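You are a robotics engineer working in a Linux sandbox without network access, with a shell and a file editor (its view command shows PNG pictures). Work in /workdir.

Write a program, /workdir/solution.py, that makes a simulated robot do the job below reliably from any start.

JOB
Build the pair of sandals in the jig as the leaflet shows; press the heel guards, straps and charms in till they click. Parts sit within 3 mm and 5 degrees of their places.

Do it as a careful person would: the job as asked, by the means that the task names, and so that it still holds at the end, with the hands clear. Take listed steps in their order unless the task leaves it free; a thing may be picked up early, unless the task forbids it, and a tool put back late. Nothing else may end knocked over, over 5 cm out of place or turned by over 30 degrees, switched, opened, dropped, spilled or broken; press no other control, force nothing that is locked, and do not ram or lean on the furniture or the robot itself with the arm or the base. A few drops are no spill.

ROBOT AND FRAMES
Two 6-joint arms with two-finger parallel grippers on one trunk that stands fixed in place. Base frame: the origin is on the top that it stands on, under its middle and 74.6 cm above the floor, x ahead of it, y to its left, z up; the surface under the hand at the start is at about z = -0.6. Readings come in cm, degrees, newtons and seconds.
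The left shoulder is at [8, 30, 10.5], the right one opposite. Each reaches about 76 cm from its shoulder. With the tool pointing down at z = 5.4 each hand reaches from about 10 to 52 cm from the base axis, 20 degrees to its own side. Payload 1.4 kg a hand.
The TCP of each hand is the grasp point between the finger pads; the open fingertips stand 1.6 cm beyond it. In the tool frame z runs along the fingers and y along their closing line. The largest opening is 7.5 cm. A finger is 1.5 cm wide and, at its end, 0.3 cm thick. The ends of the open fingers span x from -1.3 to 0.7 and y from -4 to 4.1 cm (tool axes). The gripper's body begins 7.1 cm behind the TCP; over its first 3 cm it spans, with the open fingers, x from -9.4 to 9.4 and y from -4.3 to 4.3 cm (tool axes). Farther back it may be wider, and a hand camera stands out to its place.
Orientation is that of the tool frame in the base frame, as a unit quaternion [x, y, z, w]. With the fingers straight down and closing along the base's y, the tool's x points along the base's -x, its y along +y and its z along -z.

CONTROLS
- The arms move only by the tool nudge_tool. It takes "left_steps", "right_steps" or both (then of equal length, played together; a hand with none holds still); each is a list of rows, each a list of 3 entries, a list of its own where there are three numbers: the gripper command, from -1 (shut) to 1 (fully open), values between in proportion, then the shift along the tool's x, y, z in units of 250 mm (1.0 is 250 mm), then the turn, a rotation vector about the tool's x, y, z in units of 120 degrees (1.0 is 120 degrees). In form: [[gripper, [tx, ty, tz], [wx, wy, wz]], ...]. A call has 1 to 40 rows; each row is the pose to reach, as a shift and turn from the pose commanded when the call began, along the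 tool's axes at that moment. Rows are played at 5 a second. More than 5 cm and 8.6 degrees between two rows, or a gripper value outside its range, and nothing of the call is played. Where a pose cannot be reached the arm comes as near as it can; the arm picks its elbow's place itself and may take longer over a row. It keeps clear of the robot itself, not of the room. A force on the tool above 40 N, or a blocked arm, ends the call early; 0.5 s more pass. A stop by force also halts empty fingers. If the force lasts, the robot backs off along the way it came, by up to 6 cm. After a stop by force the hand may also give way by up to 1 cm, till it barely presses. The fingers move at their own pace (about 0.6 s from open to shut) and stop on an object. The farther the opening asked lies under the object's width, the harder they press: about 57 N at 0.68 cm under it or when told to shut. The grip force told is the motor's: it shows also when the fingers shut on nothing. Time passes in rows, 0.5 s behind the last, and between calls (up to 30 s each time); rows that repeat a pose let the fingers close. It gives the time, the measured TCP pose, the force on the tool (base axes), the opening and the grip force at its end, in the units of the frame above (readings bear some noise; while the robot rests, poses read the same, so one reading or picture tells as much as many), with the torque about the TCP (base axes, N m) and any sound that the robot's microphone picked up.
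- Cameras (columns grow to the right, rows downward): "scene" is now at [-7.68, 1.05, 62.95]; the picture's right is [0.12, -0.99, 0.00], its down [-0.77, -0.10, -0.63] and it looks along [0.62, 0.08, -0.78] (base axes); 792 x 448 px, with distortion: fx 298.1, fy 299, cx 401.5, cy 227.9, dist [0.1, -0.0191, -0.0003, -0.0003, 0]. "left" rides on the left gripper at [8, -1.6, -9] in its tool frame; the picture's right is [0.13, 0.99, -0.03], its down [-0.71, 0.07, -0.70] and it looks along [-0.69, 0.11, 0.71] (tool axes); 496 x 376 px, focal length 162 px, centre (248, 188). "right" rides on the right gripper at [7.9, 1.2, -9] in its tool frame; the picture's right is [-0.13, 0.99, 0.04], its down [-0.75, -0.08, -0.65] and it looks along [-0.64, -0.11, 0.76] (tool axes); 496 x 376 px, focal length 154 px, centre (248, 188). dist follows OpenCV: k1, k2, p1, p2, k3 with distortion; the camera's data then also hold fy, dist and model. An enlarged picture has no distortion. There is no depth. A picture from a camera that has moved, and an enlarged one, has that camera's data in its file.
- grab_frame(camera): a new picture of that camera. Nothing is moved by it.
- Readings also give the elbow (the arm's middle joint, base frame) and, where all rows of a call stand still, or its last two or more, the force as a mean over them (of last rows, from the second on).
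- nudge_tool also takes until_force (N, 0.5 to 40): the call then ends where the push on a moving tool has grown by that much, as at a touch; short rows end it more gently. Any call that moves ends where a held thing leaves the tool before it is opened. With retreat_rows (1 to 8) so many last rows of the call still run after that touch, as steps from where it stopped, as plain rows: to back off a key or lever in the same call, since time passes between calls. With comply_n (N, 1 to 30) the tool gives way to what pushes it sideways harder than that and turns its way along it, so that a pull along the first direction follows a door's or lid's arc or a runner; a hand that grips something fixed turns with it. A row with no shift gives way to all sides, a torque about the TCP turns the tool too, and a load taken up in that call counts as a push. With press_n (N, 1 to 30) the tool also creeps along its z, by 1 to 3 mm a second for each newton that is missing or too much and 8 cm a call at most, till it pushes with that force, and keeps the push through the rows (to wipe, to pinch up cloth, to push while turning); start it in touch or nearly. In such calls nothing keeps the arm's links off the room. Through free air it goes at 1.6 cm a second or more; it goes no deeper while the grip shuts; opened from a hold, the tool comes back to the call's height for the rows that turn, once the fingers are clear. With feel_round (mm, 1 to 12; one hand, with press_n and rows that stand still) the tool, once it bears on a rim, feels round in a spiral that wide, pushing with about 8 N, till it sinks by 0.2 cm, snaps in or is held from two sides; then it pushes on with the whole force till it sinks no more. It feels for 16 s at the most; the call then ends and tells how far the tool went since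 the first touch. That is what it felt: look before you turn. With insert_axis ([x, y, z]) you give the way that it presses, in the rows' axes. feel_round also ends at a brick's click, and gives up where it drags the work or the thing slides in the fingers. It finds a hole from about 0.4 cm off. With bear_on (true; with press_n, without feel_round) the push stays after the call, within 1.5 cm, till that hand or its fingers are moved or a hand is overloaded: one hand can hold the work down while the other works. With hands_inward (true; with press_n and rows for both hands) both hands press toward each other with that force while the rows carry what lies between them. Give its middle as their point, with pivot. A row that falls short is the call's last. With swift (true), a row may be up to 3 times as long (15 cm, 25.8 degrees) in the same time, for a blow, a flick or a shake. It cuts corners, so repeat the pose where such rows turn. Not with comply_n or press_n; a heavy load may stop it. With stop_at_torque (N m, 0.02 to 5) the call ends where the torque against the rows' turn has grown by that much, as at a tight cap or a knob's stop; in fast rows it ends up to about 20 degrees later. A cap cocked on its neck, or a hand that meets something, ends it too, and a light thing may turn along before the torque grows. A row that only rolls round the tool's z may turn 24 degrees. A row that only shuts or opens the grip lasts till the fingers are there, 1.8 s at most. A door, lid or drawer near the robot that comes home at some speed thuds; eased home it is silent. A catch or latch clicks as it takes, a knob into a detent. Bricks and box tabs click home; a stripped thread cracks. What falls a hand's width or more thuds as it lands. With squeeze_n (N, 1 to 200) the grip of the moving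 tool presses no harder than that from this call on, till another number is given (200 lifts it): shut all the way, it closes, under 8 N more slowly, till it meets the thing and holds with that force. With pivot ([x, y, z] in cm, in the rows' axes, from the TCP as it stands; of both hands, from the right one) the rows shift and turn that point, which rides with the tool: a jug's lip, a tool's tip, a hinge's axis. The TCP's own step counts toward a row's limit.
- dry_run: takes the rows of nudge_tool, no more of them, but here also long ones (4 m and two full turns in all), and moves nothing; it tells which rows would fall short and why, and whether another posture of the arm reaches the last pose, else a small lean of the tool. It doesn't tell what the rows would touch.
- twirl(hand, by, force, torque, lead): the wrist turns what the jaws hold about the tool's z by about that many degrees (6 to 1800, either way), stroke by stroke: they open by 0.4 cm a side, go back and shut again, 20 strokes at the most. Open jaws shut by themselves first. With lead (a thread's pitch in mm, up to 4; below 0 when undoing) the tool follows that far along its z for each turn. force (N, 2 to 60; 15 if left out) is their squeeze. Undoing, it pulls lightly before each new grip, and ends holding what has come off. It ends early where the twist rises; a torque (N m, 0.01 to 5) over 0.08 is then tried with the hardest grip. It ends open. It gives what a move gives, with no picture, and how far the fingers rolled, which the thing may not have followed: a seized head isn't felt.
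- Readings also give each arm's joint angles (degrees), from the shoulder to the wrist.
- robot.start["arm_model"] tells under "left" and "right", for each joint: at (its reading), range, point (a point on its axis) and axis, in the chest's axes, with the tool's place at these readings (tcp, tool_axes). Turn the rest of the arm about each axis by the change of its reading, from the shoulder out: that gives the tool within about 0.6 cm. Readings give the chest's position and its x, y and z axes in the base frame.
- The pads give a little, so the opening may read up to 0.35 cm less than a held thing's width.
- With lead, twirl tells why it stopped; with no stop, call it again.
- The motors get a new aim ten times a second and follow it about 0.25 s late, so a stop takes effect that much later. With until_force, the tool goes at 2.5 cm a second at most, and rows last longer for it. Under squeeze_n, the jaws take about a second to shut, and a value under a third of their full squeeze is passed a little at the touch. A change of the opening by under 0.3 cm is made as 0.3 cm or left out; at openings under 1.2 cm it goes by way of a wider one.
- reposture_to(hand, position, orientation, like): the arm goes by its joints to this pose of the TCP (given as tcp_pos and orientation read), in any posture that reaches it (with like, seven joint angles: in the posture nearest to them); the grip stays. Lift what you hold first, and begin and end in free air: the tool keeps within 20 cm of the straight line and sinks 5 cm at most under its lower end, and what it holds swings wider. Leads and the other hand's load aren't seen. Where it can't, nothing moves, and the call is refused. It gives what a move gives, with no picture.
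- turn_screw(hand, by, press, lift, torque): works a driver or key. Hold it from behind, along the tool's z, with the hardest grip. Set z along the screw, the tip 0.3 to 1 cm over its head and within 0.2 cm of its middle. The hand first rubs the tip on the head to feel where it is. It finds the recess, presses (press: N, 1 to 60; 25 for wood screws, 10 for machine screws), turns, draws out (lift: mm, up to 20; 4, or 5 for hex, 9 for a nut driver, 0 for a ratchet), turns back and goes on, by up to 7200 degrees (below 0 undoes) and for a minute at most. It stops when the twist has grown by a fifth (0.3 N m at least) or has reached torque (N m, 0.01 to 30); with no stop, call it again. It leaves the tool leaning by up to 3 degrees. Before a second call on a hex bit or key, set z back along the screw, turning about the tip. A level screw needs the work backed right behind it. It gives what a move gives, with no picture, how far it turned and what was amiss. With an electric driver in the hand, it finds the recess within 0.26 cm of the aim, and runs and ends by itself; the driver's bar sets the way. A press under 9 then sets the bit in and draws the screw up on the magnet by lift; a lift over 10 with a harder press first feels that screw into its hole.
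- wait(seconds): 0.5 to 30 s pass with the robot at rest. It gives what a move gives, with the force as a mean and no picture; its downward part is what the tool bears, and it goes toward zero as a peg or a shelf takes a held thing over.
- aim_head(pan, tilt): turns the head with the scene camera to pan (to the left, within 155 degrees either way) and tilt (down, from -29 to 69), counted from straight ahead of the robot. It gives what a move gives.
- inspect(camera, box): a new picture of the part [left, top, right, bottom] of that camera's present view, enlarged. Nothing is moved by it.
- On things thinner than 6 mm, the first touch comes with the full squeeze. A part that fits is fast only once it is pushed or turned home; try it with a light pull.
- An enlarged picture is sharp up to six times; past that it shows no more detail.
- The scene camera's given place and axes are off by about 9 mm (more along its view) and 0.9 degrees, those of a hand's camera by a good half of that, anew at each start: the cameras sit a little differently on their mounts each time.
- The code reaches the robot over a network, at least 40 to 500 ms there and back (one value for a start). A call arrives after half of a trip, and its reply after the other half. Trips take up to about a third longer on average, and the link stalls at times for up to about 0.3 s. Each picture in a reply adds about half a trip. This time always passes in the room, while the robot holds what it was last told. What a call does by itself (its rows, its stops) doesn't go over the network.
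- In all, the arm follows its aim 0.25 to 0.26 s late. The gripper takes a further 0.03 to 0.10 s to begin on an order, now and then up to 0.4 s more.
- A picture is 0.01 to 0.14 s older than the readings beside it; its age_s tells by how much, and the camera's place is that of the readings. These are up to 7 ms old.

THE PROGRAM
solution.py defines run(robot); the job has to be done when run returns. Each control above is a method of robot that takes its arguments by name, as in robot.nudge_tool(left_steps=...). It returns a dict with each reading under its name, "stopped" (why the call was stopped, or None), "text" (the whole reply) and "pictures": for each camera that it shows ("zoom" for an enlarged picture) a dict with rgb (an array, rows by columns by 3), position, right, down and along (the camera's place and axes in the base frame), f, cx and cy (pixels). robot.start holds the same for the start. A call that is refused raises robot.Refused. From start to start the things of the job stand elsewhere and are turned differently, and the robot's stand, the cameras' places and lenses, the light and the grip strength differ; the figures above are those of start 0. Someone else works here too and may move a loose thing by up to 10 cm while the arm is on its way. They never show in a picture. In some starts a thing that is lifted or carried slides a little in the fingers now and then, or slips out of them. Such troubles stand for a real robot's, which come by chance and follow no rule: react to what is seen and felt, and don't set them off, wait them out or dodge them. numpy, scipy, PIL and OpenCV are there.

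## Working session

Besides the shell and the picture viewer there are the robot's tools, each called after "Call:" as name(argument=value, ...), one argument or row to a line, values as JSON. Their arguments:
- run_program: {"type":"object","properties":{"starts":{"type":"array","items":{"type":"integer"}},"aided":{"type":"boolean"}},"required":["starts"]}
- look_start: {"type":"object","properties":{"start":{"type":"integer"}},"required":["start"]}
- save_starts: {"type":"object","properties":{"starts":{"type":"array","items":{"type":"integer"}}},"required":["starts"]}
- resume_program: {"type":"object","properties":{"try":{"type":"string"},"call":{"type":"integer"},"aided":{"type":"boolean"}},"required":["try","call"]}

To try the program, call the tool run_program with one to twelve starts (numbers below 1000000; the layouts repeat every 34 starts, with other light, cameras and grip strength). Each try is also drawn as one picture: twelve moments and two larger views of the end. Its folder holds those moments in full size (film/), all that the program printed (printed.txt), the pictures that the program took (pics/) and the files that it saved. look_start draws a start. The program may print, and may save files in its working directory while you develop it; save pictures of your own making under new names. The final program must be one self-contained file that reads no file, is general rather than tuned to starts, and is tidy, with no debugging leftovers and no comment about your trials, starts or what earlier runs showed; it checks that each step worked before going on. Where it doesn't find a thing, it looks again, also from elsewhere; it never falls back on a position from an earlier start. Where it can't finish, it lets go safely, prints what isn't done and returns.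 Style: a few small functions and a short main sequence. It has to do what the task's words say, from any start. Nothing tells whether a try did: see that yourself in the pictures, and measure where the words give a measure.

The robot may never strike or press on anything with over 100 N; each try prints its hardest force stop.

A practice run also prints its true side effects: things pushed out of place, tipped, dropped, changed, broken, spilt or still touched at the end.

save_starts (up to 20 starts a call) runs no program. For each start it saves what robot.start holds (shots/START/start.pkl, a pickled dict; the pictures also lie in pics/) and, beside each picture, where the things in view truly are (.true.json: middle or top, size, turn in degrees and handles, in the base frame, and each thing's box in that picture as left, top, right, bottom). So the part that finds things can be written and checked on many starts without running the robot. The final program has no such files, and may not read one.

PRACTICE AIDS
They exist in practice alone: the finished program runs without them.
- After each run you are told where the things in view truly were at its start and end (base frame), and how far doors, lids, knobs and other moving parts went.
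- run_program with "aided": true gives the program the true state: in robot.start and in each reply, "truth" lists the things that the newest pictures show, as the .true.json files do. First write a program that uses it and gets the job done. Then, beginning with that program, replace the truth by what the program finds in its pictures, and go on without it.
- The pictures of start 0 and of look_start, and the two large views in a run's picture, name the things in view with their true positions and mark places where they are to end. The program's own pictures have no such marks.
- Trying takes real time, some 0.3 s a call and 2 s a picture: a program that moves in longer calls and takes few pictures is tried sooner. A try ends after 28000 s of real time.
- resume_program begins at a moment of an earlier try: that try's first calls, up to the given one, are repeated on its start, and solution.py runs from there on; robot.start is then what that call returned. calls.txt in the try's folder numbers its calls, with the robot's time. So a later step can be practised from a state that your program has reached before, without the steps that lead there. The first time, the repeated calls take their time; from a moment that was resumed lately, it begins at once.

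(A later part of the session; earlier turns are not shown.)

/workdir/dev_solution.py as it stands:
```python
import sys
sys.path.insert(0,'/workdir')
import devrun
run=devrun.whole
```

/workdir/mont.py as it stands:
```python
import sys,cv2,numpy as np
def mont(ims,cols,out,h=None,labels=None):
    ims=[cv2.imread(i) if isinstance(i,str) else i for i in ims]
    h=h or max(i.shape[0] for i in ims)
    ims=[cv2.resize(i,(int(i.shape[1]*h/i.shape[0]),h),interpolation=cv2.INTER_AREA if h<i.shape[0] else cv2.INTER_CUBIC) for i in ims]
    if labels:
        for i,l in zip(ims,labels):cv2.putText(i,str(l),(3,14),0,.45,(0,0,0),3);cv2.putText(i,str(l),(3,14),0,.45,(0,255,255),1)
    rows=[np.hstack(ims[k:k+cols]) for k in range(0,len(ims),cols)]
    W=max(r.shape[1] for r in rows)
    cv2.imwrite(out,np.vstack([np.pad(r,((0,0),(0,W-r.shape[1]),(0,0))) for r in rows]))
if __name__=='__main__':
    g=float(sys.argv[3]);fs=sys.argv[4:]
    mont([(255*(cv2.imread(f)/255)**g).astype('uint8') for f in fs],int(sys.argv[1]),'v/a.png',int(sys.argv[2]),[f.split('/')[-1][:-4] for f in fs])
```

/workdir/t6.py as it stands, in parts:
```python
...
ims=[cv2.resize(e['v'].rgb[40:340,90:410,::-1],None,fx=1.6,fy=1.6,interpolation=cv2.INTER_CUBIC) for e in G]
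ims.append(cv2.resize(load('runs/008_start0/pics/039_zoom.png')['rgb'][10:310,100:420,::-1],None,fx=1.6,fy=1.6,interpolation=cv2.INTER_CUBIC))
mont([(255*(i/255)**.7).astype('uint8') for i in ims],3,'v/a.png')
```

View /workdir/runs/066_start583/film.png

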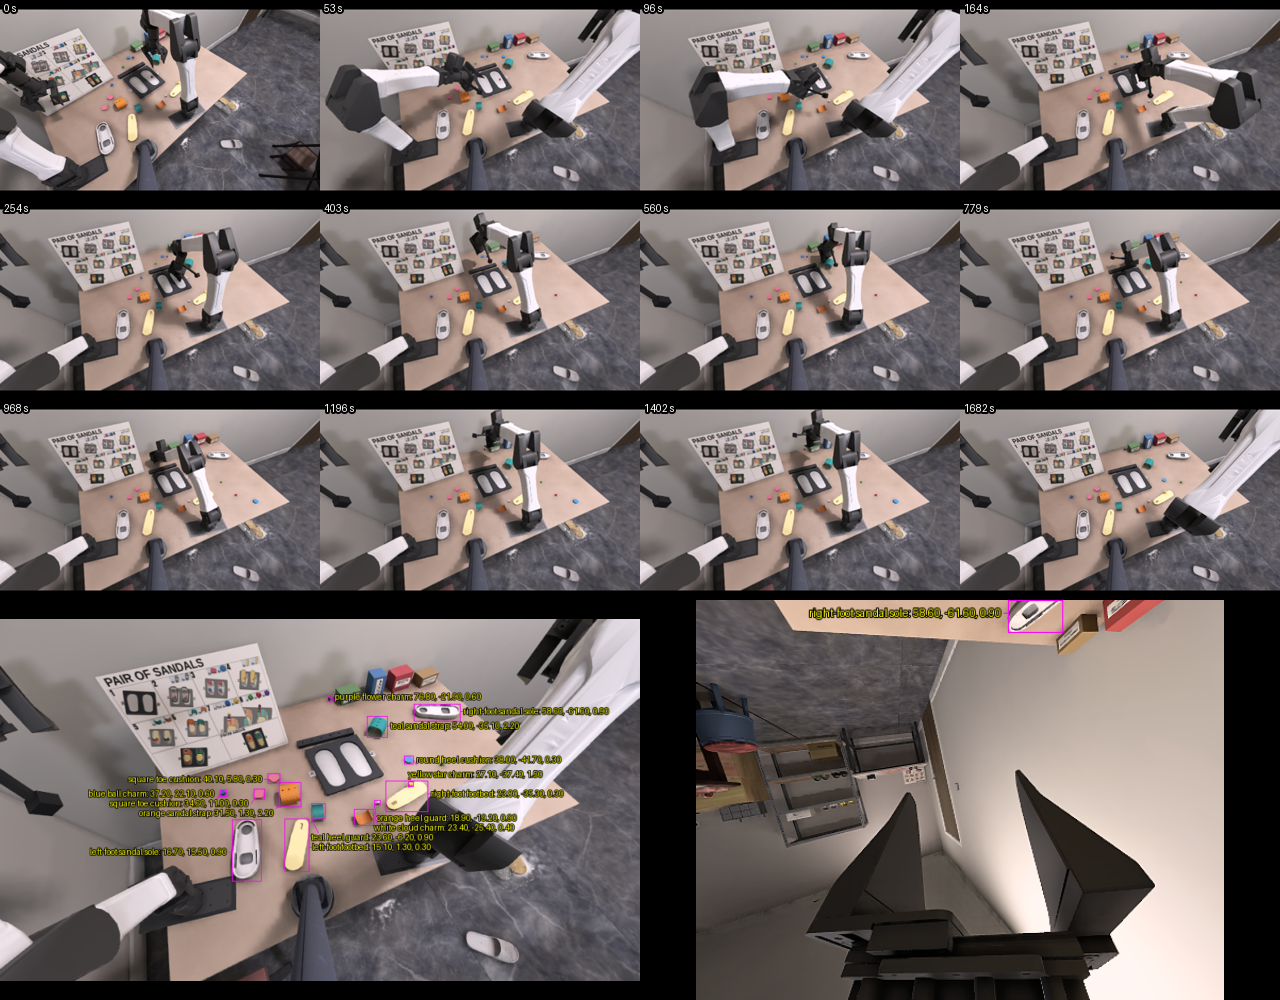

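```bash
cd /workdir; cat pics.py; ls runs/066_start583/pics/*.png | sed 's/.*\///; s/_zoom.png//; s/.png//' | tr '\n' ' '
```

```text
import sys,glob,re,os,subprocess
cols,run,lo,hi=sys.argv[1],sys.argv[2],int(sys.argv[3]),int(sys.argv[4]);step=int(sys.argv[5]) if len(sys.argv)>5 else 1
fs=sorted((int(os.path.basename(f).split('_')[0]),f) for f in glob.glob('runs/%s/pics/*.png'%run))
fs=[f for n,f in fs if lo<=n<=hi][::step];print(len(fs))
subprocess.run(['python3','mont.py',cols,os.environ.get('H','110'),'1',*fs])
000_left 000_right 000_scene 002_scene 009_scene 010 011 012 013 014 015 016 017 018 019 020 021 022 023 024 025 026 035 038 042 046 050 052 060 062 065 069 076 079 083 085 089 091 094 097 100 102 111_scene 112 113 114 115 116 117 118 119 120 121 122 123 124 125 126 127 128 133 134 136 139 142 145 148 149 154 163 167 173 180 184 192 196 201 206 210 221 222 223 228 229 232 237 240 242 246 251 255 263 264 269 271 272 276 288 289 292 301 302 305 310 314 320 322 327 332 336 347 351 354 358 360 366 377 378 381 392 393 396 408 409 415 427 428 432 436 441 444 450 457 468 469 472 481 488 497 500 511 513 516 519 525 528 531 537 540 543 548 552 555 560 563 567 572 575 578 584 587 590 595 598 602 607 610 613 619 622 625 630 633 637 642 
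```

```bash
cd /workdir; H=100 python3 pics.py 12 066_start583 133 400
```

```text
62
```

View /workdir/v/a.png

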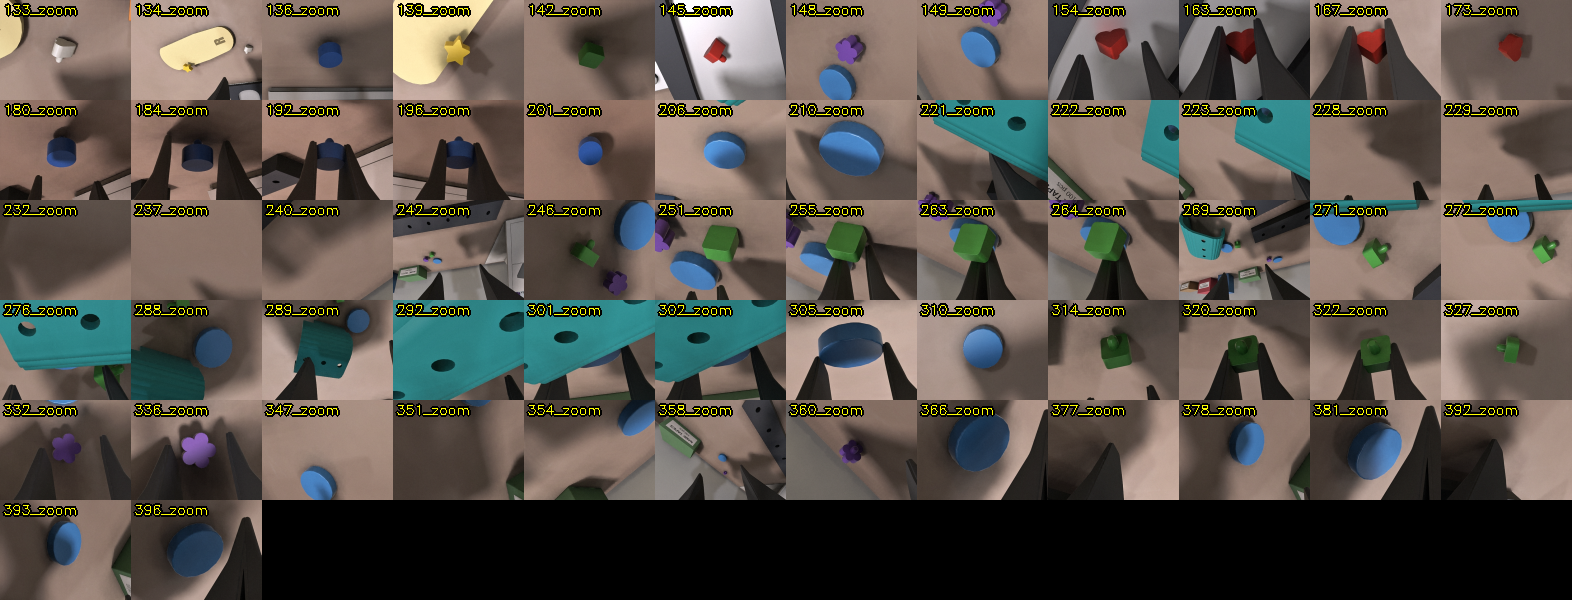

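```bash
cd /workdir; cp dev_solution.py solution.py; sed -n '295,320p' runs/066_start583/calls.txt | tr '\n' ';'
```

```text
295 647.8 s nudge_tool;296 649.2 s nudge_tool;297 650.6 s nudge_tool;298 652.8 s nudge_tool;299 658.5 s nudge_tool;300 663.9 s nudge_tool;301 669.3 s nudge_tool;302 672.1 s nudge_tool;303 672.2 s inspect;304 678.2 s nudge_tool;305 683.7 s nudge_tool;306 688.5 s nudge_tool;307 688.6 s inspect;308 694.6 s nudge_tool;309 695.4 s nudge_tool;310 695.5 s inspect;311 701.6 s nudge_tool;312 704.8 s nudge_tool;313 704.9 s inspect;314 708.2 s nudge_tool;315 708.3 s inspect;316 716.6 s nudge_tool;317 722.0 s nudge_tool;318 727.5 s nudge_tool;319 728.3 s nudge_tool;320 730.5 s nudge_tool;
```

Call:
run_program(
  starts=[583,590,591,592,593,594,595,596,597,598,599,600],
)

```text
start 583: the program ran to its end; ended at 2577 s after 1179 calls; force stops 0; side effects: none; picture: runs/067_start583/film.png
truly, at the start (base frame, cm): left-foot sandal sole middle [16.7, 15.5, 0.9], turned 87.0 degrees; round heel cushion middle [64.6, -34.7, 0.3], turned 146.0 degrees; square toe cushion middle [40.1, 5.8, 0.3], turned -141.0 degrees; left-foot footbed middle [15.1, 1.3, 0.3], turned 70.0 degrees; right-foot sandal sole middle [58.6, -61.6, 0.9], turned 164.0 degrees; round heel cushion middle [69.0, -18.3, 0.3], turned 61.0 degrees; square toe cushion middle [34.6, 11.0, 0.3], turned -9.0 degrees; right-foot footbed middle [23.8, -35.3, 0.3], turned -159.0 degrees; orange heel guard middle [18.9, -19.2, 0.9], turned 96.0 degrees; orange sandal strap middle [31.5, 1.3, 2.2], turned 1.0 degrees; yellow star charm middle [27.1, -37.4, 1.5], turned -27.0 degrees; blue ball charm middle [49.0, 1.5, 0.6], turned 64.0 degrees; white cloud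 charm middle [23.4, -25.4, 0.4], turned 72.0 degrees; teal heel guard middle [23.6, -6.2, 0.9], turned 174.0 degrees; teal sandal strap middle [54.1, -35.0, 2.2], turned -127.0 degrees; purple flower charm middle [67.1, -21.6, 0.6], turned 95.0 degrees
truly, at the end (base frame, cm): left-foot sandal sole middle [40.3, -13.7, 1.3], turned -79.0 degrees; square toe cushion middle [45.4, -22.9, 1.5], turned 101.0 degrees; left-foot footbed middle [40.5, -13.7, 2.3], turned -79.0 degrees; right-foot sandal sole middle [42.2, -23.6, 1.3], turned -79.0 degrees; round heel cushion middle [35.1, -14.8, 1.5], turned 40.0 degrees; square toe cushion middle [43.6, -13.1, 1.5], turned 102.0 degrees; right-foot footbed middle [42.4, -23.5, 2.3], turned -79.0 degrees; orange heel guard middle [33.4, -15.1, 2.9], turned -80.0 degrees; orange sandal strap middle [43.3, -13.2, 3.4], turned -79.0 degrees; yellow star charm middle [45.1, -12.8, 5.8], turned 65.0 degrees; blue ball charm middle [43.3, -13.2, 5.8], turned 47.0 degrees; white cloud charm middle [41.5, -13.5, 5.8], turned -79.0 degrees; teal heel guard middle [35.3, -24.9, 2.9], turned -80.0 degrees; teal sandal strap middle [45.2, -23.0, 3.4], turned -79.0 degrees; purple flower charm middle [47.0, -22.6, 5.8], turned 138.0 degrees; red heart charm middle [45.1, -23.0, 5.8], turned -78.0 degrees

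start 590: the program ran to its end; ended at 2750 s after 1154 calls; force stops 0; side effects: none; picture: runs/067_start590/film.png
truly, at the start (base frame, cm): left-foot sandal sole middle [28.8, -40.9, 0.7], turned -141.0 degrees; round heel cushion middle [28.5, 23.0, 0.0], turned -136.0 degrees; square toe cushion middle [22.0, 52.5, 0.0], turned -118.0 degrees; left-foot footbed middle [30.5, 31.7, 0.1], turned -83.0 degrees; right-foot sandal sole middle [35.9, 39.8, 0.7], turned -90.0 degrees; round heel cushion middle [60.8, 0.7, 0.0], turned -154.0 degrees; square toe cushion middle [13.6, 1.4, 0.0], turned -151.0 degrees; right-foot footbed middle [27.6, -22.8, 0.1], turned -46.0 degrees; orange heel guard middle [60.8, 8.1, 0.7], turned 174.0 degrees; orange sandal strap middle [42.8, 20.2, 1.9], turned 66.0 degrees; yellow star charm middle [20.6, -2.9, 0.3], turned -5.0 degrees; blue ball charm middle [35.5, -0.9, 0.7], turned -11.0 degrees; white cloud charm middle [31.7, -20.7, 1.1], turned 102.0 degrees; teal heel guard middle [57.0, -22.4, 0.7], turned -76.0 degrees; teal sandal strap middle [51.7, -14.8, 1.9], turned -125.0 degrees; purple flower charm middle [37.2, 14.6, 0.3], turned 87.0 degrees
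truly, at the end (base frame, cm): left-foot sandal sole middle [35.2, 7.5, 1.1], turned -91.0 degrees; left-foot footbed middle [35.4, 7.4, 2.1], turned -91.0 degrees; right-foot sandal sole middle [35.2, -2.6, 1.1], turned -91.0 degrees; round heel cushion middle [29.9, 7.5, 1.2], turned -130.0 degrees; right-foot footbed middle [35.3, -2.5, 2.1], turned -91.0 degrees; orange heel guard middle [28.1, 7.5, 2.7], turned -90.0 degrees; orange sandal strap middle [38.2, 7.4, 3.2], turned -91.0 degrees; yellow star charm middle [40.0, 7.4, 5.6], turned 125.0 degrees; blue ball charm middle [38.2, 7.4, 5.6], turned 158.0 degrees; white cloud charm middle [36.4, 7.5, 5.6], turned -91.0 degrees; teal heel guard middle [28.1, -2.5, 2.7], turned -91.0 degrees; teal sandal strap middle [38.2, -2.6, 3.2], turned -90.0 degrees; purple flower charm middle [40.1, -2.7, 5.6], turned -164.0 degrees; red heart charm middle [38.2, -2.6, 5.6], turned -91.0 degrees; green diamond charm middle [36.3, -2.6, 5.6], turned -180.0 degrees

start 591: the program ran to its end; ended at 2600 s after 1144 calls; force stops 0; side effects: none; picture: runs/067_start591/film.png
truly, at the start (base frame, cm): left-foot sandal sole middle [21.7, -11.1, 0.2], turned 72.0 degrees; round heel cushion middle [14.7, 22.4, -0.5], turned 13.0 degrees; square toe cushion middle [30.0, -2.2, -0.5], turned -127.0 degrees; left-foot footbed middle [21.7, 50.5, -0.4], turned -88.0 degrees; right-foot sandal sole middle [26.1, 67.8, 0.2], turned -157.0 degrees; round heel cushion middle [16.1, 32.8, -0.5], turned 33.0 degrees; right-foot footbed middle [40.7, -5.8, -0.4], turned -85.0 degrees; orange heel guard middle [13.7, 9.9, 0.2], turned -93.0 degrees; orange sandal strap middle [26.4, -25.5, 1.4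], turned -175.0 degrees; yellow star charm middle [40.7, 8.7, -0.2], turned 36.0 degrees; blue ball charm middle [57.7, 22.5, -0.2], turned 24.0 degrees; white cloud charm middle [18.8, 49.8, 0.6], turned 130.0 degrees; teal heel guard middle [12.4, 43.5, 0.2], turned 72.0 degrees; teal sandal strap middle [40.8, 43.2, 1.4], turned -128.0 degrees; purple flower charm middle [31.2, 44.9, -0.2], turned -29.0 degrees; red heart charm middle [36.2, 18.4, 0.2], turned 146.0 degrees
truly, at the end (base frame, cm): left-foot sandal sole middle [34.0, 28.0, 0.6], turned -89.0 degrees; left-foot footbed middle [34.1, 27.9, 1.6], turned -89.0 degrees; right-foot sandal sole middle [34.0, 17.9, 0.6], turned -90.0 degrees; right-foot footbed middle [34.2, 17.9, 1.6], turned -90.0 degrees; orange heel guard middle [26.9, 27.9, 2.2], turned -88.0 degrees; orange sandal strap middle [37.0, 28.0, 2.7], turned -89.0 degrees; yellow star charm middle [38.9, 28.1, 5.1], turned -17.0 degrees; blue ball charm middle [37.0, 28.0, 5.1], turned 68.0 degrees; white cloud charm middle [35.1, 28.0, 5.1], turned -91.0 degrees; teal heel guard middle [27.0, 17.9, 2.2], turned -90.0 degrees; teal sandal strap middle [37.0, 17.9, 2.7], turned -90.0 degrees; purple flower charm middle [38.9, 17.9, 5.1], turned -19.0 degrees; red heart charm middle [37.0, 17.9, 5.1], turned -90.0 degrees; green diamond charm middle [35.1, 17.9, 5.1], turned 0.0 degrees

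start 592: the program ran to its end; ended at 3451 s after 1535 calls; force stops 0; side effects: none; picture: runs/067_start592/film.png
truly, at the start (base frame, cm): left-foot sandal sole middle [32.1, 30.1, 0.5], turned 100.0 degrees; round heel cushion middle [8.9, 2.0, -0.2], turned 120.0 degrees; square toe cushion middle [31.4, 42.4, -0.2], turned -12.0 degrees; left-foot footbed middle [23.2, -26.1, -0.1], turned -38.0 degrees; right-foot sandal sole middle [29.8, -46.9, 0.5], turned -72.0 degrees; round heel cushion middle [49.3, -38.9, -0.2], turned 143.0 degrees; square toe cushion middle [40.1, -34.3, -0.2], turned 129.0 degrees; right-foot footbed middle [19.8, 18.2, -0.1], turned -92.0 degrees; orange heel guard middle [60.2, -16.9, 0.5], turned 67.0 degrees; orange sandal strap middle [39.0, 18.3, 1.8], turned -7.0 degrees; yellow star charm middle [43.0, -21.4, 0.2], turned 14.0 degrees; blue ball charm middle [47.5, -21.1, 0.2], turned -3.0 degrees; white cloud charm middle [20.0, 2.3, 0.0], turned 102.0 degrees; teal heel guard middle [44.2, 9.8, 0.5], turned -145.0 degrees; teal sandal strap middle [52.3, -29.7, 1.8], turned 126.0 degrees; purple flower charm middle [13.1, -1.7, 0.2], turned -66.0 degrees
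truly, at the end (base frame, cm): left-foot sandal sole middle [36.9, -1.5, 0.9], turned -88.0 degrees; square toe cushion middle [40.5, -11.4, 1.0], turned 93.0 degrees; left-foot footbed middle [37.0, -1.6, 1.9], turned -88.0 degrees; right-foot sandal sole middle [37.2, -11.5, 0.9], turned -87.0 degrees; right-foot footbed middle [37.4, -11.6, 1.9], turned -87.0 degrees; orange heel guard middle [29.8, -1.8, 2.5], turned -87.0 degrees; orange sandal strap middle [39.9, -1.4, 3.0], turned -87.0 degrees; yellow star charm middle [41.7, -1.3, 5.4], turned 56.0 degrees; blue ball charm middle [39.9, -1.4, 5.4], turned 106.0 degrees; white cloud charm middle [38.1, -1.5, 5.4], turned -87.0 degrees; teal heel guard middle [30.2, -11.9, 2.5], turned -87.0 degrees; teal sandal strap middle [40.3, -11.3, 3.0], turned -87.0 degrees; purple flower charm middle [42.1, -11.3, 5.4], turned 129.0 degrees; red heart charm middle [40.2, -11.3, 5.4], turned -87.0 degrees; green diamond charm middle [38.4, -11.4, 5.4], turned -177.0 degrees

start 593: the program ran to its end; ended at 3231 s after 1338 calls; force stops 0; side effects: none; picture: runs/067_start593/film.png
truly, at the start (base frame, cm): left-foot sandal sole middle [34.7, -25.9, 0.1], turned -109.0 degrees; round heel cushion middle [14.3, 24.5, -0.5], turned -36.0 degrees; square toe cushion middle [20.5, 19.8, -0.5], turned 90.0 degrees; left-foot footbed middle [25.0, 38.0, -0.5], turned 9.0 degrees; right-foot sandal sole middle [44.5, 58.2, 0.1], turned -132.0 degrees; square toe cushion middle [55.5, -4.0, -0.5], turned 105.0 degrees; right-foot footbed middle [32.4, -15.1, -0.5], turned -110.0 degrees; orange heel guard middle [9.4, 15.1, 0.2], turned -18.0 degrees; orange sandal strap middle [45.8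, -20.8, 1.4], turned -123.0 degrees; yellow star charm middle [57.9, 16.8, -0.2], turned -19.0 degrees; blue ball charm middle [59.5, 11.8, -0.2], turned -40.0 degrees; white cloud charm middle [57.3, 5.6, -0.4], turned -69.0 degrees; teal heel guard middle [32.5, 29.2, 0.2], turned 86.0 degrees; teal sandal strap middle [47.5, 28.0, 1.4], turned -169.0 degrees; purple flower charm middle [49.2, -7.8, -0.2], turned -109.0 degrees; red heart charm middle [22.3, 7.7, -0.2], turned -98.0 degrees
truly, at the end (base frame, cm): left-foot sandal sole middle [36.6, 16.7, 0.5], turned -95.0 degrees; left-foot footbed middle [36.7, 16.6, 1.5], turned -95.0 degrees; right-foot sandal sole middle [35.5, 6.7, 0.5], turned -95.0 degrees; square toe cushion middle [38.7, 6.5, 0.7], turned -96.0 degrees; right-foot footbed middle [35.8, 6.7, 1.5], turned -95.0 degrees; orange heel guard middle [29.6, 17.3, 2.1], turned -94.0 degrees; orange sandal strap middle [39.6, 16.4, 2.6], turned -94.0 degrees; yellow star charm middle [41.5, 16.2, 5.1], turned -167.0 degrees; blue ball charm middle [39.6, 16.4, 5.1], turned 13.0 degrees; white cloud charm middle [37.8, 16.5, 5.1], turned -95.0 degrees; teal heel guard middle [28.5, 7.3, 2.1], turned -96.0 degrees; teal sandal strap middle [38.6, 6.5, 2.6], turned -95.0 degrees; purple flower charm middle [40.4, 6.3, 5.1], turned 50.0 degrees; red heart charm middle [38.5, 6.5, 5.1], turned -95.0 degrees; green diamond charm middle [36.7, 6.6, 5.1], turned -95.0 degrees

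start 594: the program ran to its end; ended at 3046 s after 1324 calls; force stops 0; side effects: none; picture: runs/067_start594/film.png
truly, at the start (base frame, cm): left-foot sandal sole middle [47.0, -32.8, 0.2], turned 126.0 degrees; round heel cushion middle [24.0, -39.2, -0.5], turned -24.0 degrees; square toe cushion middle [16.3, -1.8, -0.5], turned 158.0 degrees; left-foot footbed middle [34.2, 27.8, -0.4], turned 71.0 degrees; right-foot sandal sole middle [33.5, 40.5, 0.2], turned -57.0 degrees; round heel cushion middle [11.0, -5.6, -0.5], turned 40.0 degrees; square toe cushion middle [28.5, 16.9, -0.5], turned -36.0 degrees; right-foot footbed middle [18.7, -26.9, -0.4], turned 173.0 degrees; orange heel guard middle [39.7, -44.8, 0.2], turned -46.0 degrees; orange sandal strap middle [40.7, 18.5, 1.4], turned 109.0 degrees; yellow star charm middle [28.0, -14.0, -0.2], turned 173.0 degrees; blue ball charm middle [61.3, 0.2, -0.2], turned 164.0 degrees; white cloud charm middle [16.1, 8.8, -0.3], turned -146.0 degrees; teal heel guard middle [8.2, 14.4, 0.2], turned -81.0 degrees; teal sandal strap middle [32.4, -30.1, 1.4], turned 49.0 degrees; purple flower charm middle [33.6, 16.2, -0.2], turned -53.0 degrees
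truly, at the end (base frame, cm): left-foot sandal sole middle [33.7, 4.7, 0.6], turned -93.0 degrees; left-foot footbed middle [33.9, 4.6, 1.6], turned -93.0 degrees; right-foot sandal sole middle [33.2, -5.5, 0.6], turned -93.0 degrees; right-foot footbed middle [33.4, -5.4, 1.6], turned -93.0 degrees; orange heel guard middle [26.7, 5.0, 2.1], turned -93.0 degrees; orange sandal strap middle [36.7, 4.5, 2.6], turned -92.0 degrees; yellow star charm middle [38.6, 4.5, 5.1], turned -21.0 degrees; blue ball charm middle [36.7, 4.5, 5.1], turned 12.0 degrees; white cloud charm middle [34.9, 4.6, 5.1], turned -92.0 degrees; teal heel guard middle [26.2, -5.0, 2.1], turned -93.0 degrees; teal sandal strap middle [36.2, -5.6, 2.6], turned -93.0 degrees; purple flower charm middle [38.1, -5.6, 5.1], turned -19.0 degrees; red heart charm middle [36.2, -5.6, 5.1], turned -94.0 degrees; green diamond charm middle [34.3, -5.5, 5.1], turned -3.0 degrees

start 595: the program ran to its end; ended at 2323 s after 1081 calls; force stops 0; side effects: none; picture: runs/067_start595/film.png
truly, at the start (base frame, cm): left-foot sandal sole middle [22.6, -36.3, 0.8], turned 43.0 degrees; round heel cushion middle [57.5, 40.0, 0.1], turned 2.0 degrees; square toe cushion middle [51.7, 18.1, 0.1], turned 49.0 degrees; left-foot footbed middle [22.0, 30.5, 0.2], turned -32.0 degrees; right-foot sandal sole middle [31.5, 49.1, 0.8], turned -69.0 degrees; round heel cushion middle [59.1, -0.8, 0.1], turned -86.0 degrees; square toe cushion middle [48.1, -15.6, 0.1], turned -151.0 degrees; right-foot footbed middle [14.7, -4.4, 0.2], turned 150.0 degrees; orange heel guard middle [33.2, 29.6, 0.8], turned 93.0 degrees; orange sandal strap middle [43.2, 26.4, 2.0], turned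 150.0 degrees; yellow star charm middle [26.9, -4.3, 0.5], turned -25.0 degrees; blue ball charm middle [38.6, 31.0, 0.4], turned -15.0 degrees; white cloud charm middle [54.1, 36.1, 0.3], turned -35.0 degrees; teal heel guard middle [18.3, 16.8, 0.8], turned -73.0 degrees; teal sandal strap middle [50.3, -24.4, 2.0], turned 156.0 degrees; purple flower charm middle [39.6, -2.0, 0.9], turned -9.0 degrees
truly, at the end (base frame, cm): left-foot sandal sole middle [39.3, 10.6, 1.2], turned -102.0 degrees; round heel cushion middle [34.1, 11.7, 1.3], turned 174.0 degrees; square toe cushion middle [42.5, 9.9, 1.3], turned -101.0 degrees; left-foot footbed middle [39.5, 10.6, 2.2], turned -102.0 degrees; right-foot sandal sole middle [37.2, 0.8, 1.2], turned -102.0 degrees; round heel cushion middle [31.9, 2.0, 1.3], turned -83.0 degrees; right-foot footbed middle [37.4, 0.8, 2.2], turned -102.0 degrees; orange heel guard middle [32.4, 12.1, 2.8], turned -102.0 degrees; orange sandal strap middle [42.2, 10.0, 3.3], turned -102.0 degrees; yellow star charm middle [44.0, 9.5, 5.7], turned 112.0 degrees; blue ball charm middle [42.2, 10.0, 5.7], turned 51.0 degrees; white cloud charm middle [40.5, 10.4, 5.7], turned -103.0 degrees; teal heel guard middle [30.3, 2.3, 2.8], turned -101.0 degrees; teal sandal strap middle [40.2, 0.2, 3.3], turned -103.0 degrees; purple flower charm middle [42.0, -0.3, 5.7], turned -99.0 degrees; red heart charm middle [40.1, 0.2, 5.7], turned -104.0 degrees

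start 596: the program ran to its end; ended at 3186 s after 1411 calls; force stops 0; side effects: none; picture: runs/067_start596/film.png
truly, at the start (base frame, cm): left-foot sandal sole middle [15.8, -48.2, 0.7], turned -100.0 degrees; round heel cushion middle [7.3, -5.9, 0.1], turned -110.0 degrees; square toe cushion middle [14.7, 7.1, 0.1], turned 100.0 degrees; left-foot footbed middle [35.2, 25.1, 0.1], turned -109.0 degrees; right-foot sandal sole middle [38.0, 38.8, 0.7], turned 90.0 degrees; round heel cushion middle [36.6, -34.8, 0.1], turned 72.0 degrees; square toe cushion middle [49.6, -16.0, 0.1], turned -25.0 degrees; right-foot footbed middle [23.8, -28.5, 0.1], turned -123.0 degrees; orange heel guard middle [15.5, -3.9, 0.7], turned -108.0 degrees; orange sandal strap middle [53.8, -0.1, 2.0], turned -81.0 degrees; yellow star charm middle [31.5, -10.4, 0.8], turned -100.0 degrees; blue ball charm middle [18.1, 3.3, 0.4], turned -44.0 degrees; white cloud charm middle [35.1, -18.9, 0.2], turned -53.0 degrees; teal heel guard middle [-2.5, -26.9, 0.7], turned -22.0 degrees; teal sandal strap middle [39.4, -27.1, 2.0], turned -158.0 degrees; purple flower charm middle [47.2, -20.5, 0.4], turned 92.0 degrees
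truly, at the end (base frame, cm): left-foot sandal sole middle [32.2, 1.2, 1.1], turned -99.0 degrees; left-foot footbed middle [32.3, 1.1, 2.1], turned -99.0 degrees; right-foot sandal sole middle [30.6, -8.8, 1.1], turned -99.0 degrees; right-foot footbed middle [30.8, -8.8, 2.1], turned -99.0 degrees; orange heel guard middle [25.2, 2.2, 2.7], turned -98.0 degrees; orange sandal strap middle [35.2, 0.7, 3.2], turned -98.0 degrees; yellow star charm middle [37.0, 0.5, 5.6], turned 46.0 degrees; blue ball charm middle [35.2, 0.7, 5.6], turned -111.0 degrees; white cloud charm middle [33.3, 1.0, 5.6], turned -99.0 degrees; teal heel guard middle [23.7, -7.7, 2.7], turned -100.0 degrees; teal sandal strap middle [33.6, -9.3, 3.2], turned -98.0 degrees; purple flower charm middle [35.5, -9.6, 5.6], turned -99.0 degrees; red heart charm middle [33.6, -9.3, 5.6], turned -99.0 degrees; green diamond charm middle [31.7, -9.0, 5.6], turned -9.0 degrees

start 597: the program ran to its end; ended at 2487 s after 1125 calls; force stops 0; side effects: none; picture: runs/067_start597/film.png
truly, at the start (base frame, cm): left-foot sandal sole middle [26.8, 44.8, 0.6], turned -62.0 degrees; square toe cushion middle [24.1, 24.9, -0.1], turned -91.0 degrees; left-foot footbed middle [20.7, -18.9, 0.0], turned 102.0 degrees; right-foot sandal sole middle [33.5, -37.6, 0.6], turned 173.0 degrees; round heel cushion middle [18.2, -11.0, -0.1], turned 117.0 degrees; square toe cushion middle [21.6, 0.4, -0.1], turned -131.0 degrees; right-foot footbed middle [33.0, 54.9, 0.0], turned 92.0 degrees; orange heel guard middle [16.9, 21.3, 0.6], turned -95.0 degrees; orange sandal strap middle [41.7, 29.4, 1.8], turned -88.0 degrees; yellow star charm middle [48.4, -11.0, 0.2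], turned 11.0 degrees; blue ball charm middle [29.3, 23.0, 0.2], turned 89.0 degrees; white cloud charm middle [35.8, -15.6, 0.1], turned -135.0 degrees; teal heel guard middle [62.7, 10.3, 0.6], turned 136.0 degrees; teal sandal strap middle [13.5, 1.0, 1.8], turned 66.0 degrees; purple flower charm middle [54.3, 9.8, 0.2], turned 98.0 degrees; red heart charm middle [36.1, 14.6, 0.6], turned 37.0 degrees
truly, at the end (base frame, cm): left-foot sandal sole middle [35.6, 12.5, 1.0], turned -87.0 degrees; left-foot footbed middle [35.9, 12.4, 2.0], turned -87.0 degrees; right-foot sandal sole middle [36.2, 2.5, 1.0], turned -87.0 degrees; right-foot footbed middle [36.4, 2.5, 2.0], turned -86.0 degrees; orange heel guard middle [28.6, 12.1, 2.5], turned -86.0 degrees; orange sandal strap middle [38.7, 12.6, 3.0], turned -86.0 degrees; yellow star charm middle [40.6, 12.8, 5.5], turned -15.0 degrees; blue ball charm middle [38.7, 12.6, 5.5], turned 6.0 degrees; white cloud charm middle [36.8, 12.5, 5.5], turned -87.0 degrees; teal heel guard middle [29.2, 2.1, 2.5], turned -86.0 degrees; teal sandal strap middle [39.2, 2.7, 3.0], turned -87.0 degrees; purple flower charm middle [41.1, 2.7, 5.5], turned 129.0 degrees; red heart charm middle [39.2, 2.7, 5.5], turned -87.0 degrees; green diamond charm middle [37.3, 2.6, 5.5], turned 4.0 degrees

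start 598: the program ran to its end; ended at 2740 s after 1499 calls; force stops 0; side effects: none; picture: runs/067_start598/film.png
truly, at the start (base frame, cm): left-foot sandal sole middle [40.9, 61.3, 1.0], turned -171.0 degrees; round heel cushion middle [36.8, -16.4, 0.3], turned -126.0 degrees; square toe cushion middle [15.1, 22.5, 0.3], turned 119.0 degrees; left-foot footbed middle [49.6, 56.7, 0.4], turned 175.0 degrees; right-foot sandal sole middle [18.4, -19.2, 1.0], turned 168.0 degrees; round heel cushion middle [25.8, 42.4, 0.3], turned -131.0 degrees; square toe cushion middle [48.7, -0.3, 0.3], turned -1.0 degrees; right-foot footbed middle [37.0, 0.8, 0.4], turned -102.0 degrees; orange heel guard middle [39.6, 37.8, 1.0], turned 33.0 degrees; orange sandal strap middle [17.3, 8.9, 2.3], turned 168.0 degrees; yellow star charm middle [35.8, 2.1, 1.6], turned -75.0 degrees; blue ball charm middle [50.7, 37.5, 0.7], turned 138.0 degrees; white cloud charm middle [45.4, 38.5, 0.5], turned 71.0 degrees; teal heel guard middle [63.6, 11.8, 1.0], turned -78.0 degrees; teal sandal strap middle [12.9, 46.3, 2.3], turned -174.0 degrees; purple flower charm middle [20.8, 27.8, 0.7], turned 163.0 degrees
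truly, at the end (base frame, cm): left-foot sandal sole middle [37.6, 27.7, 1.4], turned -95.0 degrees; round heel cushion middle [31.3, 18.2, 1.5], turned -95.0 degrees; square toe cushion middle [40.9, 27.3, 1.5], turned 84.0 degrees; left-foot footbed middle [48.2, 55.3, 0.4], turned 17.0 degrees; right-foot sandal sole middle [36.7, 17.6, 1.4], turned -95.0 degrees; round heel cushion middle [32.3, 28.1, 1.5], turned -128.0 degrees; square toe cushion middle [39.9, 17.4, 1.5], turned -95.0 degrees; right-foot footbed middle [37.0, 0.8, 0.4], turned -102.0 degrees; orange heel guard middle [39.6, 37.8, 1.0], turned 33.0 degrees; orange sandal strap middle [17.3, 8.9, 2.3], turned 168.0 degrees; yellow star charm middle [35.8, 2.1, 1.6], turned -75.0 degrees; blue ball charm middle [27.0, 55.0, 0.7], turned 156.0 degrees; white cloud charm middle [45.4, 38.5, 0.5], turned 71.0 degrees; teal heel guard middle [17.5, 61.8, 1.8], turned -125.0 degrees; purple flower charm middle [20.8, 27.8, 0.7], turned 163.0 degrees; red heart charm middle [41.0, 48.7, 0.7], turned -72.0 degrees
Stopped: the left footbed is not where it was seen. Not fitted: left footbed, right footbed, orange heel guard, teal heel guard, orange strap, teal strap, white cloud charm, blue ball charm, yellow star charm, green diamond charm, red heart charm, purple flower charm.

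start 599: the program ran to its end; ended at 3223 s after 1305 calls; force stops 0; side effects: none; picture: runs/067_start599/film.png
truly, at the start (base frame, cm): left-foot sandal sole middle [52.4, -40.3, 0.4], turned -171.0 degrees; round heel cushion middle [16.1, 12.1, -0.3], turned 171.0 degrees; square toe cushion middle [38.0, 24.0, -0.3], turned -77.0 degrees; left-foot footbed middle [24.0, 26.4, -0.2], turned -98.0 degrees; right-foot sandal sole middle [18.8, 41.8, 0.4], turned -47.0 degrees; round heel cushion middle [14.9, -27.4, -0.3], turned -49.0 degrees; square toe cushion middle [12.4, 2.8, -0.3], turned -1.0 degrees; right-foot footbed middle [32.3, -29.2, -0.2], turned -42.0 degrees; orange heel guard middle [58.7, -8.6, 0.4], turned -160.0 degrees; orange sandal strap middle [55.6, 10.2, 1.6], turned 122.0 degrees; yellow star charm middle [25.2, 19.2, 0.0], turned -30.0 degrees; blue ball charm middle [41.6, -8.8, 0.0], turned -161.0 degrees; white cloud charm middle [25.5, -19.7, -0.1], turned -168.0 degrees; teal heel guard middle [17.1, -1.7, 0.4], turned -159.0 degrees; teal sandal strap middle [37.8, 34.1, 1.6], turned -155.0 degrees; purple flower charm middle [56.6, -1.7, 0.0], turned 55.0 degrees
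truly, at the end (base frame, cm): left-foot sandal sole middle [32.5, 8.2, 0.8], turned -78.0 degrees; square toe cushion middle [35.7, 8.8, 0.9], turned -78.0 degrees; left-foot footbed middle [32.8, 8.1, 1.8], turned -78.0 degrees; right-foot sandal sole middle [34.4, -1.7, 0.8], turned -78.0 degrees; right-foot footbed middle [34.6, -1.6, 1.8], turned -79.0 degrees; orange heel guard middle [25.7, 6.7, 2.4], turned -78.0 degrees; orange sandal strap middle [35.5, 8.7, 2.9], turned -78.0 degrees; yellow star charm middle [37.3, 9.1, 5.3], turned 138.0 degrees; blue ball charm middle [35.5, 8.7, 5.3], turned -54.0 degrees; white cloud charm middle [33.7, 8.4, 5.3], turned -77.0 degrees; teal heel guard middle [27.5, -3.1, 2.4], turned -78.0 degrees; teal sandal strap middle [37.3, -1.1, 2.9], turned -78.0 degrees; purple flower charm middle [39.1, -0.7, 5.3], turned 137.0 degrees; red heart charm middle [37.3, -1.1, 5.3], turned -78.0 degrees; green diamond charm middle [35.5, -1.5, 5.3], turned -168.0 degrees; leaflet middle [52.6, 41.8, 12.6], turned -79.0 degrees

start 600: the program ran to its end; ended at 2659 s after 1187 calls; force stops 0; side effects: none; picture: runs/067_start600/film.png
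truly, at the start (base frame, cm): left-foot sandal sole middle [41.4, -31.6, 0.6], turned -29.0 degrees; round heel cushion middle [31.7, 35.7, 0.0], turned 173.0 degrees; square toe cushion middle [3.1, 16.7, 0.0], turned -84.0 degrees; left-foot footbed middle [21.6, 42.2, 0.0], turned -88.0 degrees; right-foot sandal sole middle [33.8, 56.1, 0.6], turned 108.0 degrees; round heel cushion middle [57.9, 11.1, 0.0], turned 42.0 degrees; square toe cushion middle [47.7, 1.3, 0.0], turned -125.0 degrees; right-foot footbed middle [21.3, -12.6, 0.0], turned -70.0 degrees; orange heel guard middle [26.5, 33.0, 0.7], turned -151.0 degrees; orange sandal strap middle [11.3, -0.7, 1.9], turned -34.0 degrees; yellow star charm middle [28.3, -11.7, 1.2], turned 159.0 degrees; blue ball charm middle [27.1, 0.0, 0.3], turned -125.0 degrees; white cloud charm middle [46.1, -6.8, 0.1], turned -168.0 degrees; teal heel guard middle [35.4, -3.6, 0.7], turned 15.0 degrees; teal sandal strap middle [40.0, 31.8, 1.9], turned -172.0 degrees; purple flower charm middle [40.1, 40.9, 0.3], turned 40.0 degrees
truly, at the end (base frame, cm): left-foot sandal sole middle [32.8, 20.6, 1.0], turned -83.0 degrees; round heel cushion middle [28.5, 9.9, 1.2], turned -180.0 degrees; left-foot footbed middle [33.0, 20.5, 2.0], turned -83.0 degrees; right-foot sandal sole middle [33.8, 10.5, 1.0], turned -83.0 degrees; round heel cushion middle [27.5, 19.8, 1.2], turned -59.0 degrees; square toe cushion middle [37.1, 10.9, 1.2], turned -83.0 degrees; right-foot footbed middle [34.0, 10.5, 2.0], turned -83.0 degrees; orange heel guard middle [25.8, 19.7, 2.6], turned -83.0 degrees; orange sandal strap middle [35.8, 20.9, 3.1], turned -83.0 degrees; yellow star charm middle [37.6, 21.1, 5.5], turned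 132.0 degrees; blue ball charm middle [35.8, 20.9, 5.5], turned -73.0 degrees; white cloud charm middle [33.9, 20.7, 5.5], turned -83.0 degrees; teal heel guard middle [26.9, 9.7, 2.6], turned -83.0 degrees; teal sandal strap middle [36.8, 10.9, 3.1], turned -83.0 degrees; purple flower charm middle [38.7, 11.2, 5.5], turned 134.0 degrees; red heart charm middle [36.8, 10.9, 5.5], turned -83.0 degrees
```

```bash
cd /workdir; cp solution_066.py solution.py; ./R 067 | cut -c1-520
```

```text
583 1179 O|wclo |rhea a<moved@130>a|bbal a|rrou S|gdia a|pflo a|lrou SSSSSa||rsol Sa<sole the fingers do not get down to the right sole@393>a<drop@408>lD.m||||||ysta a||ogua aaD.mm|lfoo m|tgua aD..mmF|rfoo mm|tgua aaD.mm|rfoo m|||wclo aaD.m|||||
590 1154 O|bbal a|rhea a|gdia a|ogua a|lrou Sa||||||||wclo a||ogua aD...<entry@555>|lfoo mm|ogua D.mmF|lfoo m|ogua a<orange heel guard the left sole has left its place@636>|lsol mm|ogua aaD.mm|lfoo mm||rfoo m|ostr D<drop@828>lD.mm|tstr D...mm|wclo a.D.m|||gdia D....m||
591 1144 O|tgua ll|rhea a|bbal a|gdia a||||lsqu D<drop@327>lD.m|||wclo a|||ogua aaD<short@538>|lfoo mm|ogua D.mmF|lfoo m|ogua aaD.mm|lfoo m||rfoo m||tstr D<drop@821>la<miss@840>aaaD.mm|wclo a...D.m|||||
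592 1535 O<gone@126>|bbal l|rhea a|gdia a|ogua a||||||rsqu D<reach@389>D.mmm|||ogua aaD..mmF|lfoo m|ogua aaD.mm|lfoo m|tgua aaD.<reach@746>|rfoo m||rfoo m|ostr D<drop@825>laD.mm|tstr D<drop@909>lD..mm|wclo aa...D<moved@1012>a<miss@1025>aa.......D......m|bbal aaaaaaa.mm|||rhea a<miss@1390><gone@1397>llllaD....m|
593 1338 O|gdia a|pflo a|rsqu a|ysta a|wclo a|bbal a|lsol D<miss@284><gone@291>lD.m||||||||ogua aaD.mmF|lfoo m|ogua aaD.|lfoo m|ogua mm|tgua aD...<entry@772>|rfoo m|tgua D..m<seat@823>|rfoo m|tgua D.mmF|rfoo m|tgua aaD.mm|rfoo m||tstr a<drop@1028>laD..mm|wclo a...D.m||||rhea aaD.m|
594 1324 O|rhea a|gdia a|bbal a|||||rrou D<moved@331>D.mmm|||rfoo D<short@459>D<short@468>D.m||lfoo m|tgua aD...<entry@628>|rfoo mmm<seat@669>D<miss@680>mm<seat@693>mm<seat@706>aD.m|tgua D...<entry@800>l|rfoo mmm|tgua aaaD.mm|rfoo m||tstr D....mm|wclo aa...D....m||||rhea aaD.mm|
595 1081 O|pflo a|rrou a|||lrou D.mmm<seat@292>D<miss@306>m||||||ogua a<drop@478>lD.mmF|lfoo m|ogua aaD.mm|lfoo m||rfoo m|||wclo a<drop@787>laa..mm|||||
596 1411 O|rhea a|ysta a|pflo a|rsqu a|ostr a|||||||lfoo D.mmm||ogua aaD..mmF|lfoo mm|ogua aaD.mm|lfoo m|tgua SaaD...<entry@792>|rfoo mm|tgua D.mmF|rfoo m|tgua aaD.mm|rfoo m||tstr D<drop@1033>laaD.mm|wclo a...D.m|bbal aa.mm||||
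597 1125 O|rrou |rhea a<moved@127><gone@134>la|gdia a|ysta a|pflo a|tgua a|||||rrou <gone@368>llllSD.m|||rfoo aD<drop@531>lm|ogua aaD..mm|lfoo m|tgua aD.mmF|rfoo m|tgua aaD.mm|rfoo m|||wclo aa...D.m|||gdia D.....m|rhea D...m|
598 1499 O|bbal a|gdia a|tgua a|||||||lfoo a<drop@418>l36<unseen@570>llll<gone@627>l<gone@641>l35<unseen@787>llll<gone@843>l32<unseen@947>l<gone@962>l36<unseen@1107>l5<gone@1162>l32<unseen@1266>l<gone@1284>l<gone@1296>l36<unseen@1443>l5<gone@1498> GAVE@1499 
599 1305 O|pflo a|ogua a|ostr a|gdia a|||lrou D<drop@303>lD<miss@320>D<miss@333>D<miss@348>a<moved@356>|rhea <gone@364>l|||||||ogua aD...<entry@615>|lfoo m|ogua D.mmF|lfoo m|ogua aaD.mm|lfoo mm||rfoo m||tstr aD<drop@908>lD.mm|wclo aa<moved@986>aaaa...D..m||ysta D...m||rhea aD...m|pflo D...m
600 1187 O|gdia a|lrou a||rsol a<moved@210><gone@217>laD.m||lsqu D<sit@318>D.m||||ysta a|||lfoo m||rfoo m||tstr aD<sit@685>D.mm|wclo aa<drop@789>la<miss@806>a<way@823>Sa<miss@871><gone@880>la<drop@898>la.D..m|||gdia D...........m||pflo D....m
```

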